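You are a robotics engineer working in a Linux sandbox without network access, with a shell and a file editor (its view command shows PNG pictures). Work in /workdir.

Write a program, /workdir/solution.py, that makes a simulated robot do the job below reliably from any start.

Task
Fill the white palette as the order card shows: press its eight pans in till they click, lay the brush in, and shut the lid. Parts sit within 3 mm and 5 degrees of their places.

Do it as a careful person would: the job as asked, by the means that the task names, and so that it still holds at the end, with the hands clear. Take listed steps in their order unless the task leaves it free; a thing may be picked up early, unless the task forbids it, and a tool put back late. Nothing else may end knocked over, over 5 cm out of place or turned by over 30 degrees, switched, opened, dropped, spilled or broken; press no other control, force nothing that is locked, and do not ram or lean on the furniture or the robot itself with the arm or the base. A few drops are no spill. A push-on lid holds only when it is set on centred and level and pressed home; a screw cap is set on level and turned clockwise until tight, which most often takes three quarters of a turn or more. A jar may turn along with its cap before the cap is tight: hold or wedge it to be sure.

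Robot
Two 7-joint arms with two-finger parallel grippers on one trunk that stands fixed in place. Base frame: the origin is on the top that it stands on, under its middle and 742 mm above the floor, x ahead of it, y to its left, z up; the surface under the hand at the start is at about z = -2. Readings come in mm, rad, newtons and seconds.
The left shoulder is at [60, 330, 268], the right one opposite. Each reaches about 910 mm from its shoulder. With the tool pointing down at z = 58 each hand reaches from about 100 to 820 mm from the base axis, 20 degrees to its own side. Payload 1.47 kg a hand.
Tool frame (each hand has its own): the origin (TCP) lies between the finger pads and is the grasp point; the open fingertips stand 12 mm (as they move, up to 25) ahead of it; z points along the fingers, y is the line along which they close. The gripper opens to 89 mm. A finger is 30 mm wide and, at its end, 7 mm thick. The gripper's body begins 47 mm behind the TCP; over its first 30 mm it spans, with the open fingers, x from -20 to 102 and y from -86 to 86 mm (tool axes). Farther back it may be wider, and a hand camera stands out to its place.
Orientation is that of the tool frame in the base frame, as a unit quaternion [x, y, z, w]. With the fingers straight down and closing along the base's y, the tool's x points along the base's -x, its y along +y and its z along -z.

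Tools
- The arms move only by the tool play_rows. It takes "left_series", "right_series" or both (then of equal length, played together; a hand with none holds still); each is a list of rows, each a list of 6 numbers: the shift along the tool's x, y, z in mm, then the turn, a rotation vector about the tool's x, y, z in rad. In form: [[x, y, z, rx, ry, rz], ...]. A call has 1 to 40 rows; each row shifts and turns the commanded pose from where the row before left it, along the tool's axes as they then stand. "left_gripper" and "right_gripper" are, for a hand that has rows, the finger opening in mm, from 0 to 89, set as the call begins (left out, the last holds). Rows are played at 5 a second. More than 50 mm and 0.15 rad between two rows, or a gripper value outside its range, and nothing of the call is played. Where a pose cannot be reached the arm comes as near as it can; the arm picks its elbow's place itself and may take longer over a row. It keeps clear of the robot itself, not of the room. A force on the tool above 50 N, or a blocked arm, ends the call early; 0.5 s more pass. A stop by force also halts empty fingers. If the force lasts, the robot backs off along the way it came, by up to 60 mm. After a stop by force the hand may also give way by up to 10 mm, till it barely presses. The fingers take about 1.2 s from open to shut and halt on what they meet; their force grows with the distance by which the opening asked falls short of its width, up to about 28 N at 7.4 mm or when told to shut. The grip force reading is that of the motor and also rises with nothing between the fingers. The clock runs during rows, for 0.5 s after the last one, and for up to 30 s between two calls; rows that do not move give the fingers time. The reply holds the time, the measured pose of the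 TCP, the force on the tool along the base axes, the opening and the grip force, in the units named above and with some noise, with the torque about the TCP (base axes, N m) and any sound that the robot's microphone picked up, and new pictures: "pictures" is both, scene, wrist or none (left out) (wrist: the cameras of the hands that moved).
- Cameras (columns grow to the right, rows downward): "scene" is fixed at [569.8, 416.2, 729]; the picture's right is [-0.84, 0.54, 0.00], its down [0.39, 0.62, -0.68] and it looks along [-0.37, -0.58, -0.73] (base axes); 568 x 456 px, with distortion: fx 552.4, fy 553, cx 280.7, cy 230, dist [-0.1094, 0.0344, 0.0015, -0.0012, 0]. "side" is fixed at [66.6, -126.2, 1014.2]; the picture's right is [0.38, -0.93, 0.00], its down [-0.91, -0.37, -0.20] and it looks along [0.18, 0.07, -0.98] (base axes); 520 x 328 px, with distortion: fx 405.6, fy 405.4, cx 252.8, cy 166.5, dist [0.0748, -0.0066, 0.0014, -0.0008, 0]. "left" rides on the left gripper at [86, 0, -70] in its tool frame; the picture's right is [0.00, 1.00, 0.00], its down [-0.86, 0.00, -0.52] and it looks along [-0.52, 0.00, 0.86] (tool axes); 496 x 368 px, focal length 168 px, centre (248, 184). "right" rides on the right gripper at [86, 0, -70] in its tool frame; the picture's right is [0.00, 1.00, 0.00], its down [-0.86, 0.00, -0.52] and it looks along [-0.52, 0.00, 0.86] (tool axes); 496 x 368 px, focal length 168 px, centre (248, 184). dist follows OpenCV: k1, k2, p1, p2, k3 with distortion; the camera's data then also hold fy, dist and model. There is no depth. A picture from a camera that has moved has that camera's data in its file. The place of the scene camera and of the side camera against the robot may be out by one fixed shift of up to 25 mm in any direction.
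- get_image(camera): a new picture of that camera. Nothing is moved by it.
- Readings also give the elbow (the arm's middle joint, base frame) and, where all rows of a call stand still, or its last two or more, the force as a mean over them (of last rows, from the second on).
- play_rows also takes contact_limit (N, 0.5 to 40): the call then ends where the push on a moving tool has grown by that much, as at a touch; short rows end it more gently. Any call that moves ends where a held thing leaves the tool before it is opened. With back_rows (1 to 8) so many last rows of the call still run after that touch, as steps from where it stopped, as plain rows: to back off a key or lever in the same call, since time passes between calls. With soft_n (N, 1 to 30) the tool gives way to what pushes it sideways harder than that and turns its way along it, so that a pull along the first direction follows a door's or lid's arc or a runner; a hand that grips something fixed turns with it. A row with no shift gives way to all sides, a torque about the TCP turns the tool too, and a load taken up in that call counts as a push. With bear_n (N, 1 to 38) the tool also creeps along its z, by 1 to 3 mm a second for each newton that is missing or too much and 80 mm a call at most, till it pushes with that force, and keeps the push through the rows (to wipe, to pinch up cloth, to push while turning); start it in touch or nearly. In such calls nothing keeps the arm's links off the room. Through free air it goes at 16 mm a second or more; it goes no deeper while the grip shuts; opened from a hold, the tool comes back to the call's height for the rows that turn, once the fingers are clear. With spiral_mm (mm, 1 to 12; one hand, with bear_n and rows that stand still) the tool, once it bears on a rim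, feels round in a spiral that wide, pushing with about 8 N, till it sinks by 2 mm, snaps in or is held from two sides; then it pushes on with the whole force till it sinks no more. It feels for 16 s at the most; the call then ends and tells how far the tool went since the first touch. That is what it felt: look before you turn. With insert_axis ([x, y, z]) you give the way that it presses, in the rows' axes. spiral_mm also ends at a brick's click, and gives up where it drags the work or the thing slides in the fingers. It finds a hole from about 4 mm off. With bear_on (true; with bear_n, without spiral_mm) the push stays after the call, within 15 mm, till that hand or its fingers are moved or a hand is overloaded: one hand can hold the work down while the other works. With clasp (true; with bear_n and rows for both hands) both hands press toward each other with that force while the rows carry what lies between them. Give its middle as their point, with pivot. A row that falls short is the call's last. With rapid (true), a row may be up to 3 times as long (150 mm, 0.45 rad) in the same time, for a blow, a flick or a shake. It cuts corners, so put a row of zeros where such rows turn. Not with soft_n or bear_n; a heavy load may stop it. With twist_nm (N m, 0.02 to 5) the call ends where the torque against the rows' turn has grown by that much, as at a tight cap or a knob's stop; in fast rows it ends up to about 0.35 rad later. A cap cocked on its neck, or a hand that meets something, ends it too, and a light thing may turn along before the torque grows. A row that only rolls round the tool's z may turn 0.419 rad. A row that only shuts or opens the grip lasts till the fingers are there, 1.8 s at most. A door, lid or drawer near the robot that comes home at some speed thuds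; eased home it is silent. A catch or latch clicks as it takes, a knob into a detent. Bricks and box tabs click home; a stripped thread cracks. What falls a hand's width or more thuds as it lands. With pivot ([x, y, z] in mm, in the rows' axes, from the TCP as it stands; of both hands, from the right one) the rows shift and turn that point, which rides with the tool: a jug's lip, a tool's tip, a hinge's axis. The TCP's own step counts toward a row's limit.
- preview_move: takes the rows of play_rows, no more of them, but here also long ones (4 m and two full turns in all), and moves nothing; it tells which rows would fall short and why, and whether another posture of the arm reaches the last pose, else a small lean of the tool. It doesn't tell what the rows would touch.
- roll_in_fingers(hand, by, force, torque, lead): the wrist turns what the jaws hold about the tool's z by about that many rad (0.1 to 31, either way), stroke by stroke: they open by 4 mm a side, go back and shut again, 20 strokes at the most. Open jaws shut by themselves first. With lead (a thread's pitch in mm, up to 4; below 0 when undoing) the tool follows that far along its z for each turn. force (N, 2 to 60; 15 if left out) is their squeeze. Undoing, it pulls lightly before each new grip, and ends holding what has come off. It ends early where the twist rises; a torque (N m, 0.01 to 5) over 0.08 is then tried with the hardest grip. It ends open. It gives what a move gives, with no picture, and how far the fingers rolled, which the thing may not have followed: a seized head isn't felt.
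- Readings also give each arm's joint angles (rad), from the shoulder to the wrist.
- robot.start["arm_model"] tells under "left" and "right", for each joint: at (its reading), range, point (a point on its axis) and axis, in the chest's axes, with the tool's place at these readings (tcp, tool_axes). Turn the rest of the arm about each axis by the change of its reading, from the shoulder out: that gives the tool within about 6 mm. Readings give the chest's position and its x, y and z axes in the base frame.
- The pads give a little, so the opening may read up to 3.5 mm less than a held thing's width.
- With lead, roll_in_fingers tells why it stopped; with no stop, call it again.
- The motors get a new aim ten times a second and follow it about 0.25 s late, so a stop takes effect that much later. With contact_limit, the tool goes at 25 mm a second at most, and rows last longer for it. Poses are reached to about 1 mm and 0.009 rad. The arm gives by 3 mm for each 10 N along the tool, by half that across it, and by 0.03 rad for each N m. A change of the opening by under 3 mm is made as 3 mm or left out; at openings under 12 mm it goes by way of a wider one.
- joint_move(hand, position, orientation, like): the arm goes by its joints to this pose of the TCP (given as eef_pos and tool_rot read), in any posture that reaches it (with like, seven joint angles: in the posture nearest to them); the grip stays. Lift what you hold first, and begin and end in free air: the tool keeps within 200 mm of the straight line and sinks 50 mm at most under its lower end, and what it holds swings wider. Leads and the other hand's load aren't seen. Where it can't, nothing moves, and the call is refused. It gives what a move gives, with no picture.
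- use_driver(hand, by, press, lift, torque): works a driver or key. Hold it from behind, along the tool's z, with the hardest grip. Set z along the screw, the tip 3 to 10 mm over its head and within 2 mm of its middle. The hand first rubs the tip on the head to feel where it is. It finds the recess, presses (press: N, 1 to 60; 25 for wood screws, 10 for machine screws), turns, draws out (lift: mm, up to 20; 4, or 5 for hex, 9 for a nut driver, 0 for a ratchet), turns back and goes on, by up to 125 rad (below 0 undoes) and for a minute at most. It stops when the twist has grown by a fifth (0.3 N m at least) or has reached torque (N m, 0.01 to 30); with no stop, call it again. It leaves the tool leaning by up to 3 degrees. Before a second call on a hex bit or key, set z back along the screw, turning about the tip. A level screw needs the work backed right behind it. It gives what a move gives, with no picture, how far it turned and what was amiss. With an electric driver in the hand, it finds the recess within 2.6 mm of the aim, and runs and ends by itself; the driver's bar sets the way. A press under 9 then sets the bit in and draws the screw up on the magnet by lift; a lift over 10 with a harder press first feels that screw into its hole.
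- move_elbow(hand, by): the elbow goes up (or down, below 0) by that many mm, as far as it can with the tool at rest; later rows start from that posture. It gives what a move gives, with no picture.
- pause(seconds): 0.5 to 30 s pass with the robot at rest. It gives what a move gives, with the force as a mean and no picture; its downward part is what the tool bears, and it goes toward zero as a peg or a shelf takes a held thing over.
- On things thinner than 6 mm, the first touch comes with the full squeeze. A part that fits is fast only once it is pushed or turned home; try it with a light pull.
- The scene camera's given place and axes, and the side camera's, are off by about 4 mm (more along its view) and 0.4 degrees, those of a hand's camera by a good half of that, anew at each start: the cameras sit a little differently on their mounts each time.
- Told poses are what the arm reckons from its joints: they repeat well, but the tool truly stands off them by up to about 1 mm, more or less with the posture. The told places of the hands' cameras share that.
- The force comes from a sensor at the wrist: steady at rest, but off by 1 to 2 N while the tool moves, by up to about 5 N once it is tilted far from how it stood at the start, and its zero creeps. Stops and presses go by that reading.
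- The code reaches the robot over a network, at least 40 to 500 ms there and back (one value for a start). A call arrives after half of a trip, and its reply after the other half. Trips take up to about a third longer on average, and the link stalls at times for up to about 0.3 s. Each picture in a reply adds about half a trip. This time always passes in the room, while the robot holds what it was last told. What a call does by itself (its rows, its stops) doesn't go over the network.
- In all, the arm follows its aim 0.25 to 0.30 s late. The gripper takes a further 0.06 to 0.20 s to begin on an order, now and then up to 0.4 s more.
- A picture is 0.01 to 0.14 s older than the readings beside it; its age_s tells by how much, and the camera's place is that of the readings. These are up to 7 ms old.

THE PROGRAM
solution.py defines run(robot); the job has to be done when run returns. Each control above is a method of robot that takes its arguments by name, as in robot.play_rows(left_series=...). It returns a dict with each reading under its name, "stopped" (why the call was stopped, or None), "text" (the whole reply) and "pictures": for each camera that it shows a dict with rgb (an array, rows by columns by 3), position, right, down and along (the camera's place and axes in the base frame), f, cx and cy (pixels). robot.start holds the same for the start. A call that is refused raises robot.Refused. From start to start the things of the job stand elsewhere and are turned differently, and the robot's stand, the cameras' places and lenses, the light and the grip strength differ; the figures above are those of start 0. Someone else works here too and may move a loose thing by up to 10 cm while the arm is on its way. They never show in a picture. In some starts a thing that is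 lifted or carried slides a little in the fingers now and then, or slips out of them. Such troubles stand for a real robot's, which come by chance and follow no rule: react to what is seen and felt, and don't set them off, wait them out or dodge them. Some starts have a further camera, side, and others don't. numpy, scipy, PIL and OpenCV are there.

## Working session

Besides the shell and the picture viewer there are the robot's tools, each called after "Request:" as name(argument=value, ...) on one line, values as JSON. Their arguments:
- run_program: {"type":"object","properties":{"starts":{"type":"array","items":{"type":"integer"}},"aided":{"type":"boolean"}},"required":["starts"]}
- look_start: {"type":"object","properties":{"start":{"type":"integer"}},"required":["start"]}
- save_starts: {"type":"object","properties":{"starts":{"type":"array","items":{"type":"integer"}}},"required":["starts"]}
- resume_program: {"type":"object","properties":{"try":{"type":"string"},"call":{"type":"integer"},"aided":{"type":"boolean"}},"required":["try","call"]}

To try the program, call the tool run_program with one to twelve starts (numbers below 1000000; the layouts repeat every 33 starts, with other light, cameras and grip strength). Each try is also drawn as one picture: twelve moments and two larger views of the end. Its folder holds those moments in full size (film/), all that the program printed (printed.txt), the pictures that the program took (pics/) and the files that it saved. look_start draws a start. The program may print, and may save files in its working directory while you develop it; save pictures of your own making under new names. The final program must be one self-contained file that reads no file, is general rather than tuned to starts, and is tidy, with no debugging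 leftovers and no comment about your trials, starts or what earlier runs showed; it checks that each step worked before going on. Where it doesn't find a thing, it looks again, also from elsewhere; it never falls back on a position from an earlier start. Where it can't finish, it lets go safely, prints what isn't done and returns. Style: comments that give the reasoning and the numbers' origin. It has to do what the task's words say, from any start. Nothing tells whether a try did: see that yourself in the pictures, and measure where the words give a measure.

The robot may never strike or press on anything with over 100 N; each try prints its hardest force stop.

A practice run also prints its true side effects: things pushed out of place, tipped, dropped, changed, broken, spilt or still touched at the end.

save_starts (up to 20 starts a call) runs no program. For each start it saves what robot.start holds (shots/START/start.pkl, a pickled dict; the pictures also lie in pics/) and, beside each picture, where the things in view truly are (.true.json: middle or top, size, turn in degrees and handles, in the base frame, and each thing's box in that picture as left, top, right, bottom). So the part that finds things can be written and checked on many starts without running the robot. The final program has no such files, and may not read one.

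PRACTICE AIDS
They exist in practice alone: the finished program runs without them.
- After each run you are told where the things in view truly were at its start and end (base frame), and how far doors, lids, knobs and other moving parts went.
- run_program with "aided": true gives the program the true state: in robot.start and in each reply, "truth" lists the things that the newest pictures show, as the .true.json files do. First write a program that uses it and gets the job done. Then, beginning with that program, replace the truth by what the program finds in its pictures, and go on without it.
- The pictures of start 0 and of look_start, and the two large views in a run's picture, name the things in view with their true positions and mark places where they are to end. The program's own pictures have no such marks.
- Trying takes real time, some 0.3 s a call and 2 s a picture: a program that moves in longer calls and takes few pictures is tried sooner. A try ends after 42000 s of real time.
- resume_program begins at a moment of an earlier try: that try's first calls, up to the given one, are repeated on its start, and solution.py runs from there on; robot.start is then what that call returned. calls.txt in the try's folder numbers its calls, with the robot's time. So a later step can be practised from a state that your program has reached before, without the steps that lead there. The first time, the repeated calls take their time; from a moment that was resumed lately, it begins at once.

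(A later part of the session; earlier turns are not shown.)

```bash
cd /workdir; cat src/s4_view.py src/s5_scene.py
```

```text
# =============================================================================================
# Vision: pictures, and outlines fitted to them
# =============================================================================================
CORNERS = np.array(list(itertools.product((-.5, .5), repeat=3)))
RING = turn(2, np.linspace(0, 2 * np.pi, 16, endpoint=False))[:, :, 0]
BALL = np.concatenate([np.roll(RING, k, axis=1) for k in range(3)])


def hull_points(box):
    if not box.rounding:
        return box.p + (CORNERS * box.size) @ box.R.T
    core = CORNERS * (box.size - [2 * box.rounding, 2 * box.rounding, 0])
    return box.p + (core[:, None] + RING * box.rounding).reshape(-1, 3) @ box.R.T


def grid(origin, first, second, first_ticks, second_ticks):
    """Points of a plane; rows run along the second axis, columns along the first."""
    return origin + first_ticks[None, :, None] * first + second_ticks[:, None, None] * second


class View:
    """A hand camera's picture, with the pixels marked in which the robot itself is seen."""

    def __init__(self, picture, tool_pose, opening, camera_error, posture):
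        self.rgb = picture['rgb'].astype(np.float32)
        self.p, self.R = tool_pose
        self.opening = opening
        self.table_colour = self.labels = None
        self.origin = np.array(picture['position']) + self.R @ camera_error
        self.axes = np.array([picture['right'], picture['down'], picture['along']]).T
        self.f, self.centre = picture['f'], np.array([picture['cx'], picture['cy']]) - .5
        self.free = np.ones(self.rgb.shape[:2], np.float32)
        y, z = opening / 2, finger_reach(opening)
        for side in (1, -1):
            tip, finger, knuckle, body = [self.p + (CORNERS * size + middle) * [1, side, 1] @ self.R.T for middle, size in (
                ((0, y + 3, z - 7), (32, 9, 16)), ((0, y + 5, z - 28), (33, 14, 28)),
                ((0, y + 17, z - 56), (26, 36, 28)), ((0, 45, -59), (46, 90, 26)))]
            for part in (tip, finger, knuckle, body):
                self.cover(self.free, part)
        for hand in HANDS:
            centres, radii = arm_spheres(hand, posture[hand], np.zeros((0, 4)))
            for centre, radius in zip(centres[0], radii):
                if (centre - self.origin) @ self.axes[:, 2] > radius / 2:
                    self.cover(self.free, centre + BALL * (radius + 3))
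        for box in STAND:
            self.cover(self.free, hull_points(box))

    def project(self, points):
        local = (points - self.origin) @ self.axes
        return self.centre + self.f * local[..., :2] / local[..., 2:].clip(2)

    def cover(self, mask, points):
        cv2.fillConvexPoly(mask, cv2.convexHull(self.project(points).round().astype(np.int32)), 0)

    def without(self, boxes):
        """The free pixels, less those that the boxes hide."""
        mask = self.free.copy()
        for box in boxes:
            self.cover(mask, hull_points(box))
        return mask

    def sample(self, image, points):
        return lookup(image, self.project(points))


def lookup(image, pixels):
    """The image's values at pixel positions of any shape; zero outside."""
    flat = pixels.astype(np.float32).reshape(-1, pixels.shape[-2], 2)
    parts = [cv2.remap(image, flat[i:i + 30000], None, cv2.INTER_LINEAR) for i in range(0, len(flat), 30000)]
    return np.concatenate(parts).reshape(pixels.shape[:-1] + image.shape[2:])


def edge(a, b, bright, spacing=2.):
    """Points along an edge, short of its corners, as (point, direction, direction to the bright side)."""
    a, b = np.array(a, float), np.array(b, float)
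    length = np.linalg.norm(b - a)
    along = (b - a) / length
    points = np.linspace(a + 2 * along, b - 2 * along, max(int(length / spacing), 2))
    return np.stack(np.broadcast_arrays(points, along, np.array(bright, float)), 1)


def find_edges(view, grey, mask, edges, reach):
    """For each edge point the steepest rise across it within reach pixels: (pixel, normal, trust)."""
    at = view.project(edges[:, 0])
    normal = (view.project(edges[:, 0] + edges[:, 1]) - at)[:, ::-1] * [1, -1]
    normal /= np.linalg.norm(normal, axis=1, keepdims=True) + 1e-9
    normal *= np.sign(((view.project(edges[:, 0] + edges[:, 2]) - at) * normal).sum(1, keepdims=True))
    steps = np.arange(-reach - 1, reach + 1.1, .25)
    line = at[:, None] + steps[:, None] * normal[:, None]
    profile = lookup(grey, line)
    rise = profile[:, 6:] - profile[:, :-6]
    rows, peak = np.arange(len(at)), rise[:, 1:-1].argmax(1) + 1
    before, top, after = (rise[rows, peak + k] for k in (-1, 0, 1))
    fraction = ((before - after) / (2 * (before - 2 * top + after) - 1e-6)).clip(-1, 1)
    found = at + (steps[peak + 3] + .25 * fraction)[:, None] * normal
    contrast = top / (profile[rows, peak + 3] + 10)
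    seen = lookup(mask, np.stack([at, found - 1.5 * normal, found + 1.5 * normal])).min(0) > .99
    return found, normal, np.where(seen, ((contrast - .03) / .15).clip(0, 1) * (top >= np.maximum(before, after)), np.nan)


def fit_outline(sights, outline, start, leeway, reaches):
    """Parameters that lay outline(parameters, view) on the edges of the (view, grey, mask) sights.

    leeway says how far each may be expected to lie from its start. Also returns how many of the
    outline's points lie on an edge, and how many are in view.
    """
    # One more unknown: by how many pixels glare makes the bright side look larger.
    start, leeway = np.r_[start, 0], np.r_[leeway * np.ones(len(start)), .5]
    x = start
    for reach in reaches:
        found = [find_edges(view, grey, mask, outline(x[:-1], view), reach) for view, grey, mask in sights]
        trust = np.concatenate([edges[2] for edges in found])

        def misses(x):
            return np.concatenate([((view.project(outline(x[:-1], view)[:, 0]) - pixel) * normal).sum(1)
                                   for (view, _, _), (pixel, normal, _) in zip(sights, found)]) - x[-1]

        for scale in (reach, reach / 3, reach / 4):
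            weight = np.sqrt(np.nan_to_num(trust) / (1 + (misses(x) / scale) ** 2))
            x = least_squares(lambda x: np.r_[weight * misses(x), (x - start) / leeway], x, method='lm').x
    return x[:-1], ((abs(misses(x)) < .6) & (trust > .2)).sum(), np.isfinite(trust).sum()


def camera_error(view):
    """How far the camera sits off its told place (tool axes), from the dark fingers' outline.

    Also returns the share of that outline that was found.
    """
    y, z = view.opening / 2, finger_reach(view.opening)
    finger = np.concatenate([edge((-14, y + .2, z - 1.4), (12, y + .2, z - 1.4), (0, 0, 1)),
                             edge((-14.1, y + .2, z - 26), (-14.1, y + .2, z - 2), (-1, 0, 0)),
                             edge((16.2, y + .5, z - 2.5), (16.2, y + 7.5, z - 2.5), (0, 0, 1), .8),
                             edge((16.2, y + 7, z - 17), (16.2, y + 7, z - 2), (0, 1, 0)),
                             edge((12, y + 11.1, z - 33), (12, y + 11.1, z - 19), (0, 1, 0))])
    edges = np.concatenate([finger, finger * [1, -1, 1]]) @ view.R.T
    edges[:, 0] += view.p
    grey = view.rgb.mean(2)
    everywhere = np.ones_like(grey)
    normal = find_edges(view, grey, everywhere, edges, 1)[1]
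    trials = np.array(list(itertools.product(np.arange(-9, 9.1, 1.5), repeat=3)))
    pixels = view.project(edges[:, 0] - (trials @ view.R.T)[:, None])
    shade = np.log(grey + 20)
    contrast = (lookup(shade, pixels + 2 * normal) - lookup(shade, pixels - 2 * normal)).mean(1)
    error, found, count = fit_outline([(view, grey, everywhere)], lambda x, _: edges - np.outer([1, 0, 0], view.R @ x),
                                      trials[contrast.argmax()], 30, (3, 1.5))
    return error, found / count


# =============================================================================================
# Vision: finding the things
# =============================================================================================
# Colours as multiples of the table's red, green and blue in the same picture, which cancels a
# camera's cast and exposure, each with the least and most that shade and gleam scale it by.
PAN_COLOURS = {'white': (1.36, 1.51, 1.75, .5, 1.4), 'pink': (1.38, .92, 1.32, .5, 1.4),
               'gold': (1.22, 1.08, .52, .5, 1.4), 'orange': (1.31, .73, .41, .5, 1.4),
               'teal': (.29, .91, 1.03, .5, 1.4), 'brown': (.63, .46, .41, .5, 1.4),
               'purple': (.72, .43, 1.17, .5, 1.4), 'black': (.32, .34, .42, .3, 1.7),
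               'blue': (.35, .53, 1.47, .5, 1.4), 'green': (.85, 1.22, .43, .5, 1.4)}
COLOURS = {**PAN_COLOURS, 'handle': (1.24, 1.07, 1.27, .5, 1.4), 'carton': (.98, .76, .58, .35, 1.4),
           'table': (1., 1., 1., .35, 1.6)}


def tone(colour):
    """Two measures of hue, and brightness, which counts less since shadows change it."""
    r, g, b = np.moveaxis(np.log(colour + .1), -1, 0)
    return np.stack([r - g, b - g, (r + g + b) / 9], -1)


def name_colours(colours, limit, names):
    """Index of the nearest of the named colours; limit is where the camera's values clip."""
    shades = [np.outer(np.geomspace(*COLOURS[name][3:], 8), COLOURS[name][:3]) for name in names]
    samples = tone(np.minimum(np.concatenate(shades), limit)).astype(np.float32)
    return (tone(colours).astype(np.float32) @ samples.T - (samples ** 2).sum(1) / 2).argmax(-1) // 8


def label(view, room):
    """Name the colour of each pixel, taking the table's from the area in front of the robot."""
    points = grid(room.table * UP, *np.eye(3)[:2], np.arange(0, 430, 6.), np.arange(-400, 580, 6.))
    points[..., 1] += np.clip(view.origin[1] + 300, None, 0)  # the table reaches as far as its things
    rgb = cv2.GaussianBlur(view.rgb, (0, 0), .6)
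    bare = view.sample(view.without(room.obstacles()[len(STAND):]), points) > .99
    near = np.argsort(np.linalg.norm(points[bare] - view.origin, axis=1))[:6000]
    view.table_colour = np.median(view.sample(rgb, points)[bare][near] if len(near) > 100 else rgb[view.free > 0], 0)
    view.labels = name_colours(rgb / view.table_colour, 255 / view.table_colour, COLOURS)


def lid_frame(room):
    """The black bars and the tab of the lid, whose glass hides nothing."""
    lid = room.lid()
    bars = [((side * 100, 3, 0), (12, 97, 15)) for side in (1, -1)]
    bars += [((0, 3 + side * 43, 0), (210, 12, 15)) for side in (1, -1)] + [((0, -47, 0), (36, 12, 15))]
    return [Box(lid.at(*middle), lid.R, size) for middle, size in bars]


class TopView:
    """Labelled views laid on a level plane, each counting by how sharply it sees a cell."""

    def __init__(self, views, z, low, high, step, hidden=()):
        self.views, self.z, self.low, self.step = views, z, np.array(low, float), step
        self.points = grid(z * UP, *np.eye(3)[:2], np.arange(low[0], high[0], step), np.arange(low[1], high[1], step))
        self.pixels, self.weights = [], []
        for view in views:
            depth = ((self.points - view.origin) @ view.axes[:, 2]).clip(30)
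            pixels_per_mm2 = (view.f ** 2 * (view.origin[2] - z) / depth ** 3).astype(np.float32)
            self.pixels.append(view.project(self.points).astype(np.float32))
            # Under 0.04 pixels per square mm a pan's colour is lost in the blur.
            self.weights.append(lookup(view.without(hidden), self.pixels[-1]) * (pixels_per_mm2 - .04).clip(0))
        self.seen = (sum(self.weights) > .005).astype(np.float32)

    def share(self, **parts):
        """How much each cell shows of the named colours, each with the given weight."""
        value = np.array([parts.get(name, 0) for name in COLOURS], np.float32)
        total = sum(weight * lookup(value[view.labels], pixels)
                    for view, pixels, weight in zip(self.views, self.pixels, self.weights))
        return self.seen * total / (sum(self.weights) + 1e-9)

    def blurred(self, share, size):
        return cv2.blur(share, (int(size / self.step) | 1,) * 2)

    def match(self, share, plus, minus, where, spacing, angles):
        """Where a pattern fits best, as (score, x, y, yaw): share high at plus, low at minus."""
        both = np.dstack([share, self.seen])

        def score(trials):
            R, total = turn(2, trials[:, 2])[:, :2, :2].astype(np.float32), 0
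            for sign, points in ((1, plus), (-1, minus)):
                cells = (trials[:, None, :2] - self.low + points @ R.transpose(0, 2, 1)) / self.step
                value, seen = lookup(both, cells).mean(1).T
                total = total + sign * 1.25 * value / (seen + .25)  # what is partly hidden scores less
            return total

        skip = max(int(spacing / self.step), 1)
        seeds = self.points[::skip, ::skip, :2][where[::skip, ::skip]]
        if not len(seeds):
            return 0., 0., 0., 0.
        trials = np.concatenate([np.c_[seeds, np.full(len(seeds), angle)] for angle in angles])
        best = trials[np.concatenate([score(part) for part in np.split(trials, len(angles))]).argmax()]
        around = np.array(list(itertools.product(np.linspace(-1, 1, 7), repeat=3)))
        for scale in (1, .5, .25, .25):
            trials = best + around * scale * [spacing, spacing, angles[1] - angles[0]]
            scores = score(trials)
            best = trials[scores > scores.max() - .005].mean(0)
        return scores.max(), *best


def patch(size, middle=(0, 0), spacing=3.):
    """Points that fill a rectangle."""
    ticks = [np.linspace(-side / 2, side / 2, int(side / spacing) + 1 + (side > 0)) for side in size[:2]]
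    return np.array(list(itertools.product(*ticks))) + middle


def border(size, spacing=3.):
    points = patch(size, spacing=spacing)
    return points[(abs(points) > np.array(size[:2]) / 2 - .01).any(1)]


def find_thing(top, name):
    """A pan, the brush or its stand as (score, Box); the top view's plane is where its colour lies."""
    if name == 'brush':
        share, face, size, sink = top.share(handle=1, pink=.8), HANDLE - [0, 1], BRUSH, 0
    elif name == 'stand':
        share, face, size, sink = top.share(black=1), BRUSH_STAND[:2], BRUSH_STAND, 2
    else:
        # The powder leaves a metal rim of 1 mm.
        share, face, size, sink = top.share(**{name: 1}, handle=.8 * (name == 'pink')), PAN[:2] - 2, PAN, PAN[2] / 2
    where = (top.blurred(share, face.min()) > .35) & (top.blurred(share, 2 * face.max()) < .7)
    outside = np.r_[border(face + 3), border(face + 7)]
    score, x, y, yaw = top.match(share, patch(face - 2), outside, where, 4, np.radians(np.arange(0, 180, 12)))
    return score, Box((x, y, top.z - sink), turn(2, yaw), size)


def find_palette(top, filled):
    """The palette's rough place from its white deck with the black hollows, as (score, Box)."""
    white, black = top.share(white=1), top.share(black=1)
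    light = [patch((24, 30), (side * 84, TROUGH_V), 8) for side in (1, -1)]
    light += [patch((196, 0), (0, v), 8) for v in (-43, -1.5)] + [patch((0, 30), (u, WELL_V), 8) for u in (-99, 99)]
    dark = [patch(WELL - 8, (u, WELL_V), 10) for well, u in enumerate(WELL_U) if well not in filled]
    dark += [patch(TROUGH - 8, (0, TROUGH_V), 10)]
    where = np.minimum(top.blurred(white, 100), top.blurred(black, 100)) > .04
    score, x, y, yaw = top.match(white - black, np.concatenate(light), np.concatenate(dark), where, 6,
                                 np.radians(np.arange(0, 360, 5)))
    return score / 2, Box((x, y, top.z - DECK[2]), turn(2, yaw), DECK)


def rectangle(middle, size, bright):
    """The four edges of a rectangle on the deck, bright outside (1) or inside (-1)."""
    corner = [np.r_[middle + size * [a, b] / 2, DECK[2]] for a, b in ((-1, -1), (1, -1), (1, 1), (-1, 1))]
    outward = [(0, -1, 0), (1, 0, 0), (0, 1, 0), (-1, 0, 0)]
    return [edge(corner[i], corner[(i + 1) % 4], bright * np.array(outward[i]), 2 if i % 2 else 3) for i in range(4)]


def fit_palette(views, room, palette, hidden=(), reaches=(4, 2, 1.5), height_leeway=30.):
    """The palette's exact pose from the edges of its deck, or None if they aren't there."""
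    hollows = rectangle((0, TROUGH_V), TROUGH, 1)
    del hollows[2]  # the hinge blurs the edges at the back
    for well, u in enumerate(WELL_U):
        hollows += rectangle((u, WELL_V), WELL, 1) * (well not in room.filled)
    hollows, rim = np.concatenate(hollows), rectangle((0, 0), DECK[:2], -1)
    del rim[2]
    hidden = [*hidden] + [room.seat(well, 5) for well in room.filled]
    edges, sights = {}, []
    for view in views:
        # Where the camera sees much of a hollow's shaded wall, that edge seems shifted: leave it out.
        ray = palette.local(view.origin) - hollows[:, 0]
        edges[view] = np.concatenate([hollows[(ray * hollows[:, 2]).sum(1) > -.25 * ray[:, 2]], *rim])
        # White differs most from the table in blue; blur leaves edges in place only in linear light.
        sights.append((view, 255 * (view.rgb[..., 2] / 255) ** 2.2, view.without(hidden)))

    def pose(x):
        return palette.p + x[:3], palette.R @ turn(2, x[3] / 100)

    def outline(x, view):
        p, R = pose(x)
        return edges[view] @ R.T + np.outer([1, 0, 0], p)

    x, found, count = fit_outline(sights, outline, np.zeros(4), np.array([30, 30, height_leeway, 30]), reaches)
    return Box(*pose(x), DECK) if found > max(.55 * count, 30) else None


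def find_lid_angle(views, room):
    """The angle at which the lid's black frame lies on dark lines in the views."""
    bars = [edge((side * 100, -42, 0), (side * 100, 20, 0), (1, 0, 0)) for side in (1, -1)]
    bars = np.concatenate(bars + [edge((-100, -40, 0), (100, -40, 0), (0, 1, 0), 4)])
    angles = np.radians(np.arange(0, 137, 1.))
    lids = [room.lid(angle) for angle in angles]
    points = np.array([lid.p + bars[:, 0] @ lid.R.T for lid in lids])
    ahead = points + np.array([bars[:, 1] @ lid.R.T for lid in lids])
    score = count = 0
    for view in views:
        at = view.project(points)
        across = (view.project(ahead) - at)[..., ::-1] * [1, -1]
        depth = ((points - view.origin) @ view.axes[:, 2:]).clip(30)
        across *= (10 * view.f / depth + 1) / (np.linalg.norm(across, axis=2, keepdims=True) + 1e-9)
        lines = np.stack([at - across, at, at + across])
        left, middle, right = lookup(np.log(view.rgb.mean(2) + 20), lines)
        seen = lookup(view.free, lines).min(0) > .99
        score, count = score + (seen * (np.minimum(left, right) - middle).clip(0, .7)).sum(1), count + seen.sum(1)
    return angles[ndimage.gaussian_filter1d(score / (count + 40), 1.5).argmax()]


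def card_at(distance, yaw, along=0.):
    """The card's face as a Box whose origin is the middle of its foot, with v up the slope."""
    R = turn(2, yaw - np.pi / 2)
    return Box(R @ [along, distance, 0], R @ turn(0, CARD_SLOPE), (CARD_WIDTH, CARD_LENGTH, 0))


def find_card(views, table):
    """The order card, which leans across the table, from its row of swatches: (score, face)."""
    inked = np.concatenate([patch(SWATCH - 12, (u, SWATCH_V), 24) for u in SWATCH_U]
                           + [patch((230, 0), (0, v), 30) for v in (186, 222)])  # the brush's dark ground
    blank = np.concatenate([patch((0, 50), (u, SWATCH_V), 17) for u in np.r_[SWATCH_U - 22.2, 180]]
                           + [patch((330, 0), (0, v), 30) for v in (95, 171)]
                           + [patch((30, 30), (u, 204), 15) for u in (-150, 150)])
    pattern = np.c_[np.r_[inked, blank], np.zeros(len(inked) + len(blank))]
    images = [np.dstack([np.log(view.rgb.min(2) + 30) * view.free, view.free]) for view in views]

    def best_of(trials):
        R = turn(2, trials[:, 1] - np.pi / 2)
        local = pattern @ turn(0, CARD_SLOPE).T + np.c_[trials[:, [2, 0]], np.full(len(R), table)][:, None]
        points, scores = local @ R.transpose(0, 2, 1), 0
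        for view, image in zip(views, images):
            values = view.sample(image, points)
            (ink, ink_seen), (paper, paper_seen) = values[:, :len(inked)].mean(1).T, values[:, len(inked):].mean(1).T
            # Paper is evenly bright, unlike a mix of table, wall and things.
            mean = paper / (paper_seen + 1e-6)
            uneven = abs(values[:, len(inked):, 0] - mean[:, None] * values[:, len(inked):, 1]).mean(1)
            scores = scores + ((mean - ink / (ink_seen + 1e-6)) * ink_seen * paper_seen - 1.5 * uneven).clip(0)
        return scores.max(), *trials[scores.argmax()]

    places = np.array(list(itertools.product(np.arange(380., 640, 8), [0], np.arange(-500., 500, 7))))
    best = max(best_of(places + [0, yaw, 0]) for yaw in np.radians(np.arange(-27, 28, 3)))
    around = np.array(list(itertools.product(np.linspace(-1, 1, 9), repeat=3)))
    for scale in (1, 1, .4):
        best = best_of(best[1:] + around * scale * [10, .03, 16])
    face = card_at(*best[1:])
    face.p[2] = table
    return best[0], face


def read_card(views, face):
    """The colours of the swatches from left to right, or None if one is hidden in all views."""
    colours = []
    for u in SWATCH_U:
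        swatch, paper = [face.p + np.c_[points, 0 * points[:, 0]] @ face.R.T for points in
                         (patch(SWATCH - 18, (u, SWATCH_V)), patch((80, 110), (u, SWATCH_V - 15)))]
        seen, view = max(((view.sample(view.free, swatch).mean() / np.linalg.norm(view.origin - swatch[0]), view)
                          for view in views), key=lambda pair: pair[0])
        if not seen:
            return None
        # The face is lit otherwise than the table; its paper, as white as the white powder, tells how.
        white = np.percentile(view.sample(view.rgb, paper), 88, axis=0) / COLOURS['white'][:3]
        colours.append(np.median(view.sample(view.rgb, swatch)[view.sample(view.free, swatch) > 0], 0) / white)
    known = tone(np.array([colour[:3] for colour in PAN_COLOURS.values()]))
    chosen = linear_sum_assignment(((tone(np.array(colours))[:, None] - known) ** 2).sum(2))[1]
    return [list(PAN_COLOURS)[i] for i in chosen]


def find_cartons(views, table, low, high):
    """Boxes round whatever looks like cardboard both at its foot and 85 mm higher."""
    tops = [TopView(views, table + height, low, high, 5.) for height in (0, 85)]
    foot, top = [top.share(carton=1, gold=1, orange=1, brown=1) > .5 for top in tops]
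    solid = ndimage.binary_closing(foot, iterations=4) & ndimage.binary_closing(top | (tops[1].seen == 0), iterations=4)
    blobs, count = ndimage.label(ndimage.binary_opening(solid, iterations=4))
    cartons = []
    for blob in range(1, count + 1):
        middle, size, degrees = cv2.minAreaRect(tops[0].points[blobs == blob][:, :2].astype(np.float32))
        cartons.append(Box((*middle, table + 55), turn(2, np.radians(degrees)), (size[0] + 20, size[1] + 20, 116)))
    return cartons
```

```bash
cd /workdir; cat dev/build.py dev/common.py dev/troom.py dev/vc.py dev/t_survey.py dev/tap.py dev/x_survey.py dev/feas.py
```

```text
import glob
def source(parts=None):
    fs=sorted(glob.glob('/workdir/src/s[0-9]*.py'))
    if parts is not None: fs=[f for f in fs if f.split('/')[-1][1] in parts]
    return ''.join(open(f).read() for f in fs)
def load(g,parts=None):
    for f in sorted(glob.glob('/workdir/src/s[0-9]*.py')):
        if parts is None or f.split('/')[-1][1] in parts: exec(compile(open(f).read(),f,'exec'),g)
import json,glob,pickle,numpy as np,cv2
def truth(s):
    T={}
    for f in glob.glob(f'/workdir/shots/{s}/pics/*.true.json'):
        for t in json.load(open(f))['things']: T[t['name']]=t
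    return T
def start(s): return pickle.load(open(f'/workdir/shots/{s}/start.pkl','rb'))
def save(p,rgb): cv2.imwrite(p,np.ascontiguousarray(rgb[...,::-1]) if rgb.ndim==3 else rgb)
def tile(ims,n):
    h=max(i.shape[0] for i in ims); w=max(i.shape[1] for i in ims)
    r=(len(ims)+n-1)//n
    o=np.zeros((r*h,n*w,3),np.uint8)
    for k,i in enumerate(ims):
        if i.ndim==2: i=np.dstack([i]*3)
        o[k//n*h:k//n*h+i.shape[0],k%n*w:k%n*w+i.shape[1]]=i
    return o
def proj(p,X):
    d=np.asarray(X,float)-p['position']; z=d@p['along']; x=d@p['right']/z; y=d@p['down']/z
    if 'dist' in p:
        k1,k2,p1,p2,k3=p['dist']; r=x*x+y*y; g=1+k1*r+k2*r*r
        x,y=x*g+2*p1*x*y+p2*(r+2*x*x),y*g+p1*(r+2*y*y)+2*p2*x*y
    return np.stack([p['f']*x+p['cx'],p.get('fy',p['f'])*y+p['cy']],-1)-.5
def rectify(p,o,u,v,ur,vr,k=4,grid=10):
    U,V=np.meshgrid(np.arange(ur[0],ur[1],1/k),np.arange(vr[1],vr[0],-1/k))
    px=proj(p,np.array(o)+U[...,None]*np.array(u)+V[...,None]*np.array(v)).astype(np.float32)
    im=cv2.remap(p['rgb'],px[...,0],px[...,1],cv2.INTER_CUBIC)
    if grid:
        ov=im.copy()
        for a in range(int(np.ceil(ur[0]/grid))*grid,int(ur[1]),grid):
            x=int((a-ur[0])*k); cv2.line(ov,(x,0),(x,im.shape[0]),(0,255,255),1); cv2.putText(im,str(a),(x+1,10),0,.33,(255,0,0),1);cv2.putText(ov,str(a),(x+1,10),0,.33,(255,0,0),1)
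        for a in range(int(np.ceil(vr[0]/grid))*grid,int(vr[1]),grid):
            y=int((vr[1]-a)*k); cv2.line(ov,(0,y),(im.shape[1],y),(0,255,255),1); cv2.putText(im,str(a),(0,y-1),0,.33,(255,0,0),1);cv2.putText(ov,str(a),(0,y-1),0,.33,(255,0,0),1)
        im=cv2.addWeighted(im,.7,ov,.3,0)
    return im
def fixcam(s,c='scene'):
    from scipy.optimize import least_squares
    p=start(s)['pictures'][c]
    T=[t for t in json.load(open(f'/workdir/shots/{s}/pics/000_{c}.true.json'))['things'] if 'eyesh' in t['name'] and 'box' in t]
    P=np.array([t['centre'] for t in T]);B=np.array([t['box'] for t in T]);B=(B[:,:2]+B[:,2:])/2-.5
    p['position']=p['position']-least_squares(lambda e:np.r_[(proj(p,P+e)-B).ravel(),e/30],[0,0,0],loss='soft_l1').x
    return p
def boxedges(b):
    import itertools
    C=np.array(list(itertools.product((-.5,.5),repeat=3)))
    return [(b.at(*C[i]*b.size),b.at(*C[j]*b.size)) for i in range(8) for j in range(i) if abs(C[i]-C[j]).sum()==1]
def shots(d): return pickle.load(open(glob.glob(f'/workdir/runs/{d}*/shots.pkl')[0] if '_' not in d else f'/workdir/runs/{d}/shots.pkl','rb'))
def room_from_truth(T,room=None):
    room=room or Room()
    l=T['refill palette lid'];pal=T['refill palette'];room.table=z=float(l['pivot'][2]-9.5)
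    ax=np.array(l['axis'],float);a=np.radians(pal['yaw']);a+=wrap(heading(ax)-a,np.pi)
    R=turn(2,a);room.palette=Box(np.array(l['pivot'])-R@HINGE,R,DECK);room.lid_angle=np.radians(l['now']) if not isinstance(l['now'],str) else np.radians(float(l['now'].split()[0]))
    room.fixed=[]
    for n,t in T.items():
        if 'size' not in t: continue
        R=turn(2,np.radians(t['yaw']))
        if 'eyesh' in n: room.things[n.split()[0]]=Box(t['centre'],R,PAN)
        elif n=='double brush': room.things['brush']=Box(t['centre'],R,BRUSH)
        elif n=='order card':
            F=R@turn(0,CARD_SLOPE);o=np.array([*t['centre'][:2],z])-96.5*R[:,1]
            room.fixed.append(Box(o+F@[0,150,-75],F,(420,300,150)))
        elif 'palette' not in n or 'carton' in n: room.fixed.append(Box(t['centre'],R,t['size']))
    return room
import sys; sys.path.insert(0,"/workdir/dev")
from common import *
import build,time,os; build.load(globals(),os.environ.get('PARTS','012345')); exec(open('/workdir/dev/troom.py').read())
np.set_printoptions(precision=2,suppress=True,linewidth=200)
def mkview(p,err=np.zeros(3)):
    h=p['cam'];st=p['state']
    return View(p,(np.array(st[h+'_eef_pos']),Rotation.from_quat(st[h+'_tool_rot']).as_matrix()),st[h+'_gripper_width'],np.array(err,float),{k:np.array(st[k+'_joint angles']) for k in HANDS})
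def startshots(s):
    d=start(s);T=truth(s)
    return [dict(d['pictures'][h],cam=h,state=d,truth=T,n=0) for h in HANDS]
SURV=sorted(x.split('/')[-1] for x in glob.glob('/workdir/runs/009_*')+glob.glob('/workdir/runs/010_*'))
def handshots(r): return [p for p in shots(r) if p['cam'] in HANDS]
def views(r):
    S=handshots(r);err={}
    for h in HANDS:
        E=[camera_error(mkview(p)) for p in S if p['cam']==h and p['state'][h+'_gripper_width']>40][:6];E=[e for e,s in E if s>.6]
        if E: err[h]=np.median(E,0)
    return S,[mkview(p,err[p['cam']]) for p in S]
exec(open('/workdir/dev/vc.py').read())
LOW,HIGH=(-70,-800),(560,720);ims=[]
for r in (sys.argv[1:] or SURV[2:]):
    t0=time.time();S,V=views(r);TR=room_from_truth(S[-1]['truth']);T=S[-1]['truth'];room=Room()
    V=[v for p,v in zip(S,V) if p['n']>0 and v.p[0]>50]
    for v in V: label(v,room)
    t1=time.time();sc,pal=find_palette(TopView(V,room.table+8,LOW,HIGH,3.),set());pal=fit_palette(V,room,pal)
    if pal is None: print(r,'no palette',sc);continue
    room.palette=pal;room.table=pal.p[2];room.lid_angle=find_lid_angle(V,room);t2=time.time()
    cs,face=find_card([v for v in V if v.R[0,2]>.3],room.table);t3=time.time();c=T['order card'];cR=turn(2,np.radians(c['yaw']))
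    print(r,'pal %.2f'%sc,pal.p-TR.palette.p,'%.1f'%np.degrees(wrap(pal.yaw-TR.palette.yaw)),'lid %.0f'%np.degrees(room.lid_angle),'card %.2f'%cs,(face.p-(c['centre']-96.5*cR[:,1]))[:2].round(0),'%.0f'%(np.degrees(heading(face.R[:,0]))-c['yaw']),''.join(x[:2] for x in read_card(V,face)))
    room.fixed=[Box(face.at(0,150,-75),face.R,(420,300,150))];room.fixed+=find_cartons(V,room.table,(250,-900),(720,900))
    top=TopView(V,room.table+9,LOW,HIGH,1.5,[room.deck(),*lid_frame(room),room.fixed[0]]);o=[]
    for n in [*PAN_COLOURS,'brush','stand']:
        s,b=find_thing(top,n);t=TR.things.get(n) or (Box(T['brush stand']['centre'],turn(2,np.radians(T['brush stand']['yaw'])),PAN) if 'brush stand' in T else b)
        o.append('%s %.2f %.0f/%.0f'%(n[:3],s,np.linalg.norm((b.p-t.p)[:2]),abs(np.degrees(wrap(b.yaw-t.yaw,np.pi)))));room.things[n]=b
    print('    ',' '.join(o),np.diff([t0,t1,t2,t3,time.time()]).round(1))
    im=sum(top.share(**{n:1})[...,None]*np.minimum(np.array(c[:3])*[174,151,118],255) for n,c in COLOURS.items()).astype(np.uint8)
    for B,col in((room.fixed[1:],(255,0,0)),(TR.fixed,(0,0,255))):
        for b in B: cv2.polylines(im,[((np.array([b.at(*(b.size*c))[:2] for c in CORNERS[[0,2,6,4]]])-LOW)/1.5).astype(np.int32)],True,col,2)
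    ims.append(cv2.resize(im,None,fx=.6,fy=.6,interpolation=cv2.INTER_AREA))
save('/workdir/tmp/a.png',tile(ims,8))


# ---- development tap
import pickle, time as _time, sys as _sys
np.set_printoptions(precision=2, suppress=True, linewidth=200)
LOG = open('log.txt', 'w')
def log(*a):
    print(*a, file=LOG, flush=True)
class Tap:
    def __init__(s, robot):
        s.robot = robot; s.start = robot.start; s.Refused = robot.Refused
        s.T = {}; s.shots = []; s.n = 0; s.last = robot.start; s.tag = ''; s.take(robot.start)
    def take(s, r):
        if 'left_eef_pos' in r: s.last = r
        for x in r.get('truth') or []: s.T[x['name']] = x
        for c, p in (r.get('pictures') or {}).items():
            p = dict(p); p.update(cam=c, n=s.n, tag=s.tag, truth=dict(s.T), seen=[x['name'] for x in r.get('truth') or []],
                                  state={k: v for k, v in s.last.items() if k.startswith(('left_', 'right_', 'time'))})
            s.shots.append(p)
    def __getattr__(s, name):
        def f(**k):
            fr = _sys._getframe(1); st = []
            while fr and fr.f_code.co_name != 'run': st.append(fr.f_code.co_name); fr = fr.f_back
            s.tag = '/'.join(x for x in st[::-1] if x not in ('play', 'move', 'shift', 'do', '<lambda>', 'picture', '<listcomp>'))
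            h = k.get('hand') or k.get('camera') or ('left' if 'left_series' in k else 'right')
            try: r = getattr(s.robot, name)(**k)
            except s.Refused as e:
                log('   REFUSED', s.tag, name, h, str(e)[:300]); raise
            s.n += 1; s.take(r)
            extra = [l[:200] if 'as much as was asked' not in l else 'TOUCH' for l in r['text'].split('\n') if not l.startswith(('time', 'left joints', 'right joints', 'left_', 'right_', 'chest', 'truth'))]
            if 'left_eef_pos' in r:
                log(s.n, '%.1f' % r['time'], s.tag[-44:], h[0], r[h + '_eef_pos'], 'F', r[h + '_ft_force'], 'w', r[h + '_gripper_width'], *extra,
                    *([np.round(r[h + '_joint angles'], 2)] if 'travel' in s.tag else []))
            else: log(s.n, s.tag[-44:], name, h[0], *(extra if 'would fall short' in r['text'] else []))
            return r
        return f
    def dump(s): pickle.dump(s.shots, open('shots.pkl', 'wb'))
def run(robot):
    tap=Tap(robot);room=Room();arms=Arms(tap,room)
    try:
        for h in HANDS:
            p,R=arms.pose(h)
            if p[2]<320: arms.move(h,np.r_[p[:2],320],step=45)
        F=turn(2,-np.pi/2)@turn(0,CARD_SLOPE)
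        room.fixed=[Box(np.array([400,0,0])+F@[0,150,-75],F,(900,300,150)),Box((300,0,50),np.eye(3),(900,1800,130))]
        room.fixed+=[Box(p['position'],np.eye(3),(110,)*3) for c,p in robot.start['pictures'].items() if c not in HANDS]
        order=sorted(HANDS,key=lambda h:-SIDE[h]*arms.pose(h)[0][1])
        arms.travel(order[0],PARKS[0])
        for h in order[::-1]:
            s=SIDE[h]
            for x,y,z,yaw,tilt in((330,110,230,-2.95,-.7),(250,120,250,-np.pi/2,0),(310,340,250,-np.pi/2,0),(200,520,250,np.pi/2,0),(0,540,190,1.9,-.25)):
                r=best_posture(room,h,np.array([x,y*s,z*1.]),pointing_down(yaw*s,tilt),hand_spheres(89))
                if r is None: print('no view',h,x,y); continue
                arms.travel(h,r[0]); tap.get_image(camera=h)
            if h==order[1]: arms.travel(h,PARKS[0])
    except Setback as e: print('setback',e)
    tap.dump()
from common import *
import build,time; build.load(globals(),'012'); exec(open('troom.py').read())
for s in range(33):
    T=truth(s)
    if s+33<40: T={**truth(s+33),**T}
    room=room_from_truth(T);room.posture={h:PARKS[0] for h in HANDS};t0=time.time()
    o=[]
    for u,v,sz,zz in [(u,WELL_V,PAN,11) for u in WELL_U]+[(0,TROUGH_V,BRUSH,10)]:
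        th=Box(room.palette.at(u,v,zz),room.palette.R,sz)
        r=[(h,k,plan_reach(room,h,*Grip(k).pose(th),sz[1]+7,('deck',))) for h in HANDS for k in(0,2)]
        o.append(''.join((h[0].upper() if k else h[0]) for h,k,x in r if x) or '---')
    print(s,' '.join(o),end=' | ')
    for n in room.things:
        if n in('blue','green'): continue
        g=plan_grips(room,n,True)
        if g:
            if g[0][0]>1.2: print(n,'plain %.1f;'%g[0][0],end=' ')
            continue
        for la in(125.8,100,80,60,45):
            g=plan_grips(room.changed(lid_angle=np.radians(la)),n,False)
            if g and g[0][0]<2.5: break
        print(n,'lid%d'%la if la<125 else '',*(['%s q%d t%.2f s%d c%.1f;'%(g[0][2].hand[0],g[0][1].quarter,g[0][1].tilt,g[0][1].shift,g[0][0])] if g else ['NONE;']),end=' ')
    print('%.1fs'%(time.time()-t0))
```

```bash
cd /workdir; python dev/t_survey.py; ls runs/010_start101 runs/008_start0
```

```text
010_start101 pal 0.89 [-0.47 -0.69  0.78] -0.1 lid 127 card 1.71 [-1.  2.] -1 whpigoortebrpubl
     whi 0.76 1/1 pin 0.76 1/0 gol 0.71 1/6 ora 0.55 1/1 tea 0.81 0/1 bro 0.70 1/1 pur 0.50 1/4 bla 0.56 428/11 blu 0.66 2/3 gre 0.62 2/0 bru 0.72 0/0 sta 0.64 693/9 [0.6 1.9 2.1 1.5]
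010_start104 no palette 0.3734486
010_start108 pal 0.75 [ 0.8  -2.08 -3.1 ] 0.4 lid 122 card 1.02 [-3. -2.] 1 whpigoortebrpubl
     whi 0.71 1/0 pin 0.51 3/10 gol 0.50 2/1 ora 0.60 2/3 tea 0.77 2/0 bro 0.78 2/1 pur 0.70 3/2 bla 0.60 3/1 blu 0.67 1/0 gre 0.73 3/1 bru 0.66 1/1 sta 0.67 436/8 [0.5 1.2 2.  1. ]
010_start110 pal 0.84 [ 0.15 -0.53 -0.27] 0.1 lid 126 card 1.56 [ 1. -3.] 1 whpigoortebrpubl
     whi 0.74 1/2 pin 0.54 507/64 gol 0.50 3/2 ora 0.55 1/1 tea 0.67 1/2 bro 0.57 2/0 pur 0.72 1/2 bla 0.61 656/28 blu 0.62 1/1 gre 0.00 251/80 bru 0.63 3/2 sta 0.70 2/2 [0.5 1.2 1.9 1. ]
010_start115 pal 0.84 [-0.67  1.7  -0.  ] 0.1 lid 124 card 1.75 [-3.  3.] -1 whpigoortebrpubl
     whi 0.65 1/0 pin 0.77 0/1 gol 0.50 2/4 ora 0.69 0/1 tea 0.78 1/0 bro 0.63 3/1 pur 0.63 1/4 bla 0.75 0/0 blu 0.77 1/0 gre 0.71 0/0 bru 0.76 2/0 sta 0.64 312/7 [0.5 1.6 1.9 1.6]
010_start127 pal 0.55 [-1.06  0.79  1.18] -0.1 lid 127 card 1.60 [-2. -1.] 1 whpigoortebrpubl
     whi 0.63 1/7 pin 0.77 1/0 gol 0.34 1/2 ora 0.36 305/80 tea 0.74 1/1 bro 0.79 1/2 pur 0.64 1/0 bla 0.58 101/50 blu 0.73 1/0 gre 0.53 2/8 bru 0.79 1/1 sta 0.65 592/82 [0.5 1.8 2.  1.1]
010_start131 pal 0.72 [-0.24  0.55 -0.76] 0.2 lid 126 card 1.02 [0. 2.] -1 whpigoortebrpubl
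     whi 0.61 1275/86 pin 0.71 0/2 gol 0.62 1093/18 ora 0.45 2/8 tea 0.74 1/1 bro 0.49 1/5 pur 0.70 1/1 bla 0.61 1/2 blu 0.73 2/2 gre 0.42 2/1 bru 0.77 0/0 sta 0.64 325/6 [0.6 2.3 2.1 1.3]
010_start152 pal 0.52 [ 0.58  0.39 -0.12] 0.1 lid 128 card 1.24 [-1. -1.] 0 whpigoortebrpubl
     whi 0.75 696/83 pin 0.50 3/18 gol 0.31 1/0 ora 0.60 1/1 tea 0.62 2/0 bro 0.75 1/0 pur 0.37 1/16 bla 0.57 86/64 blu 0.58 2/2 gre 0.65 0/1 bru 0.71 1/1 sta 0.65 426/7 [0.6 1.5 2.1 1.6]
runs/008_start0:
calls.txt
film
film.png
pics
printed.txt
shots.pkl
solution.py

runs/010_start101:
calls.txt
film
film.png
log.txt
pics
printed.txt
shots.pkl
solution.py
```

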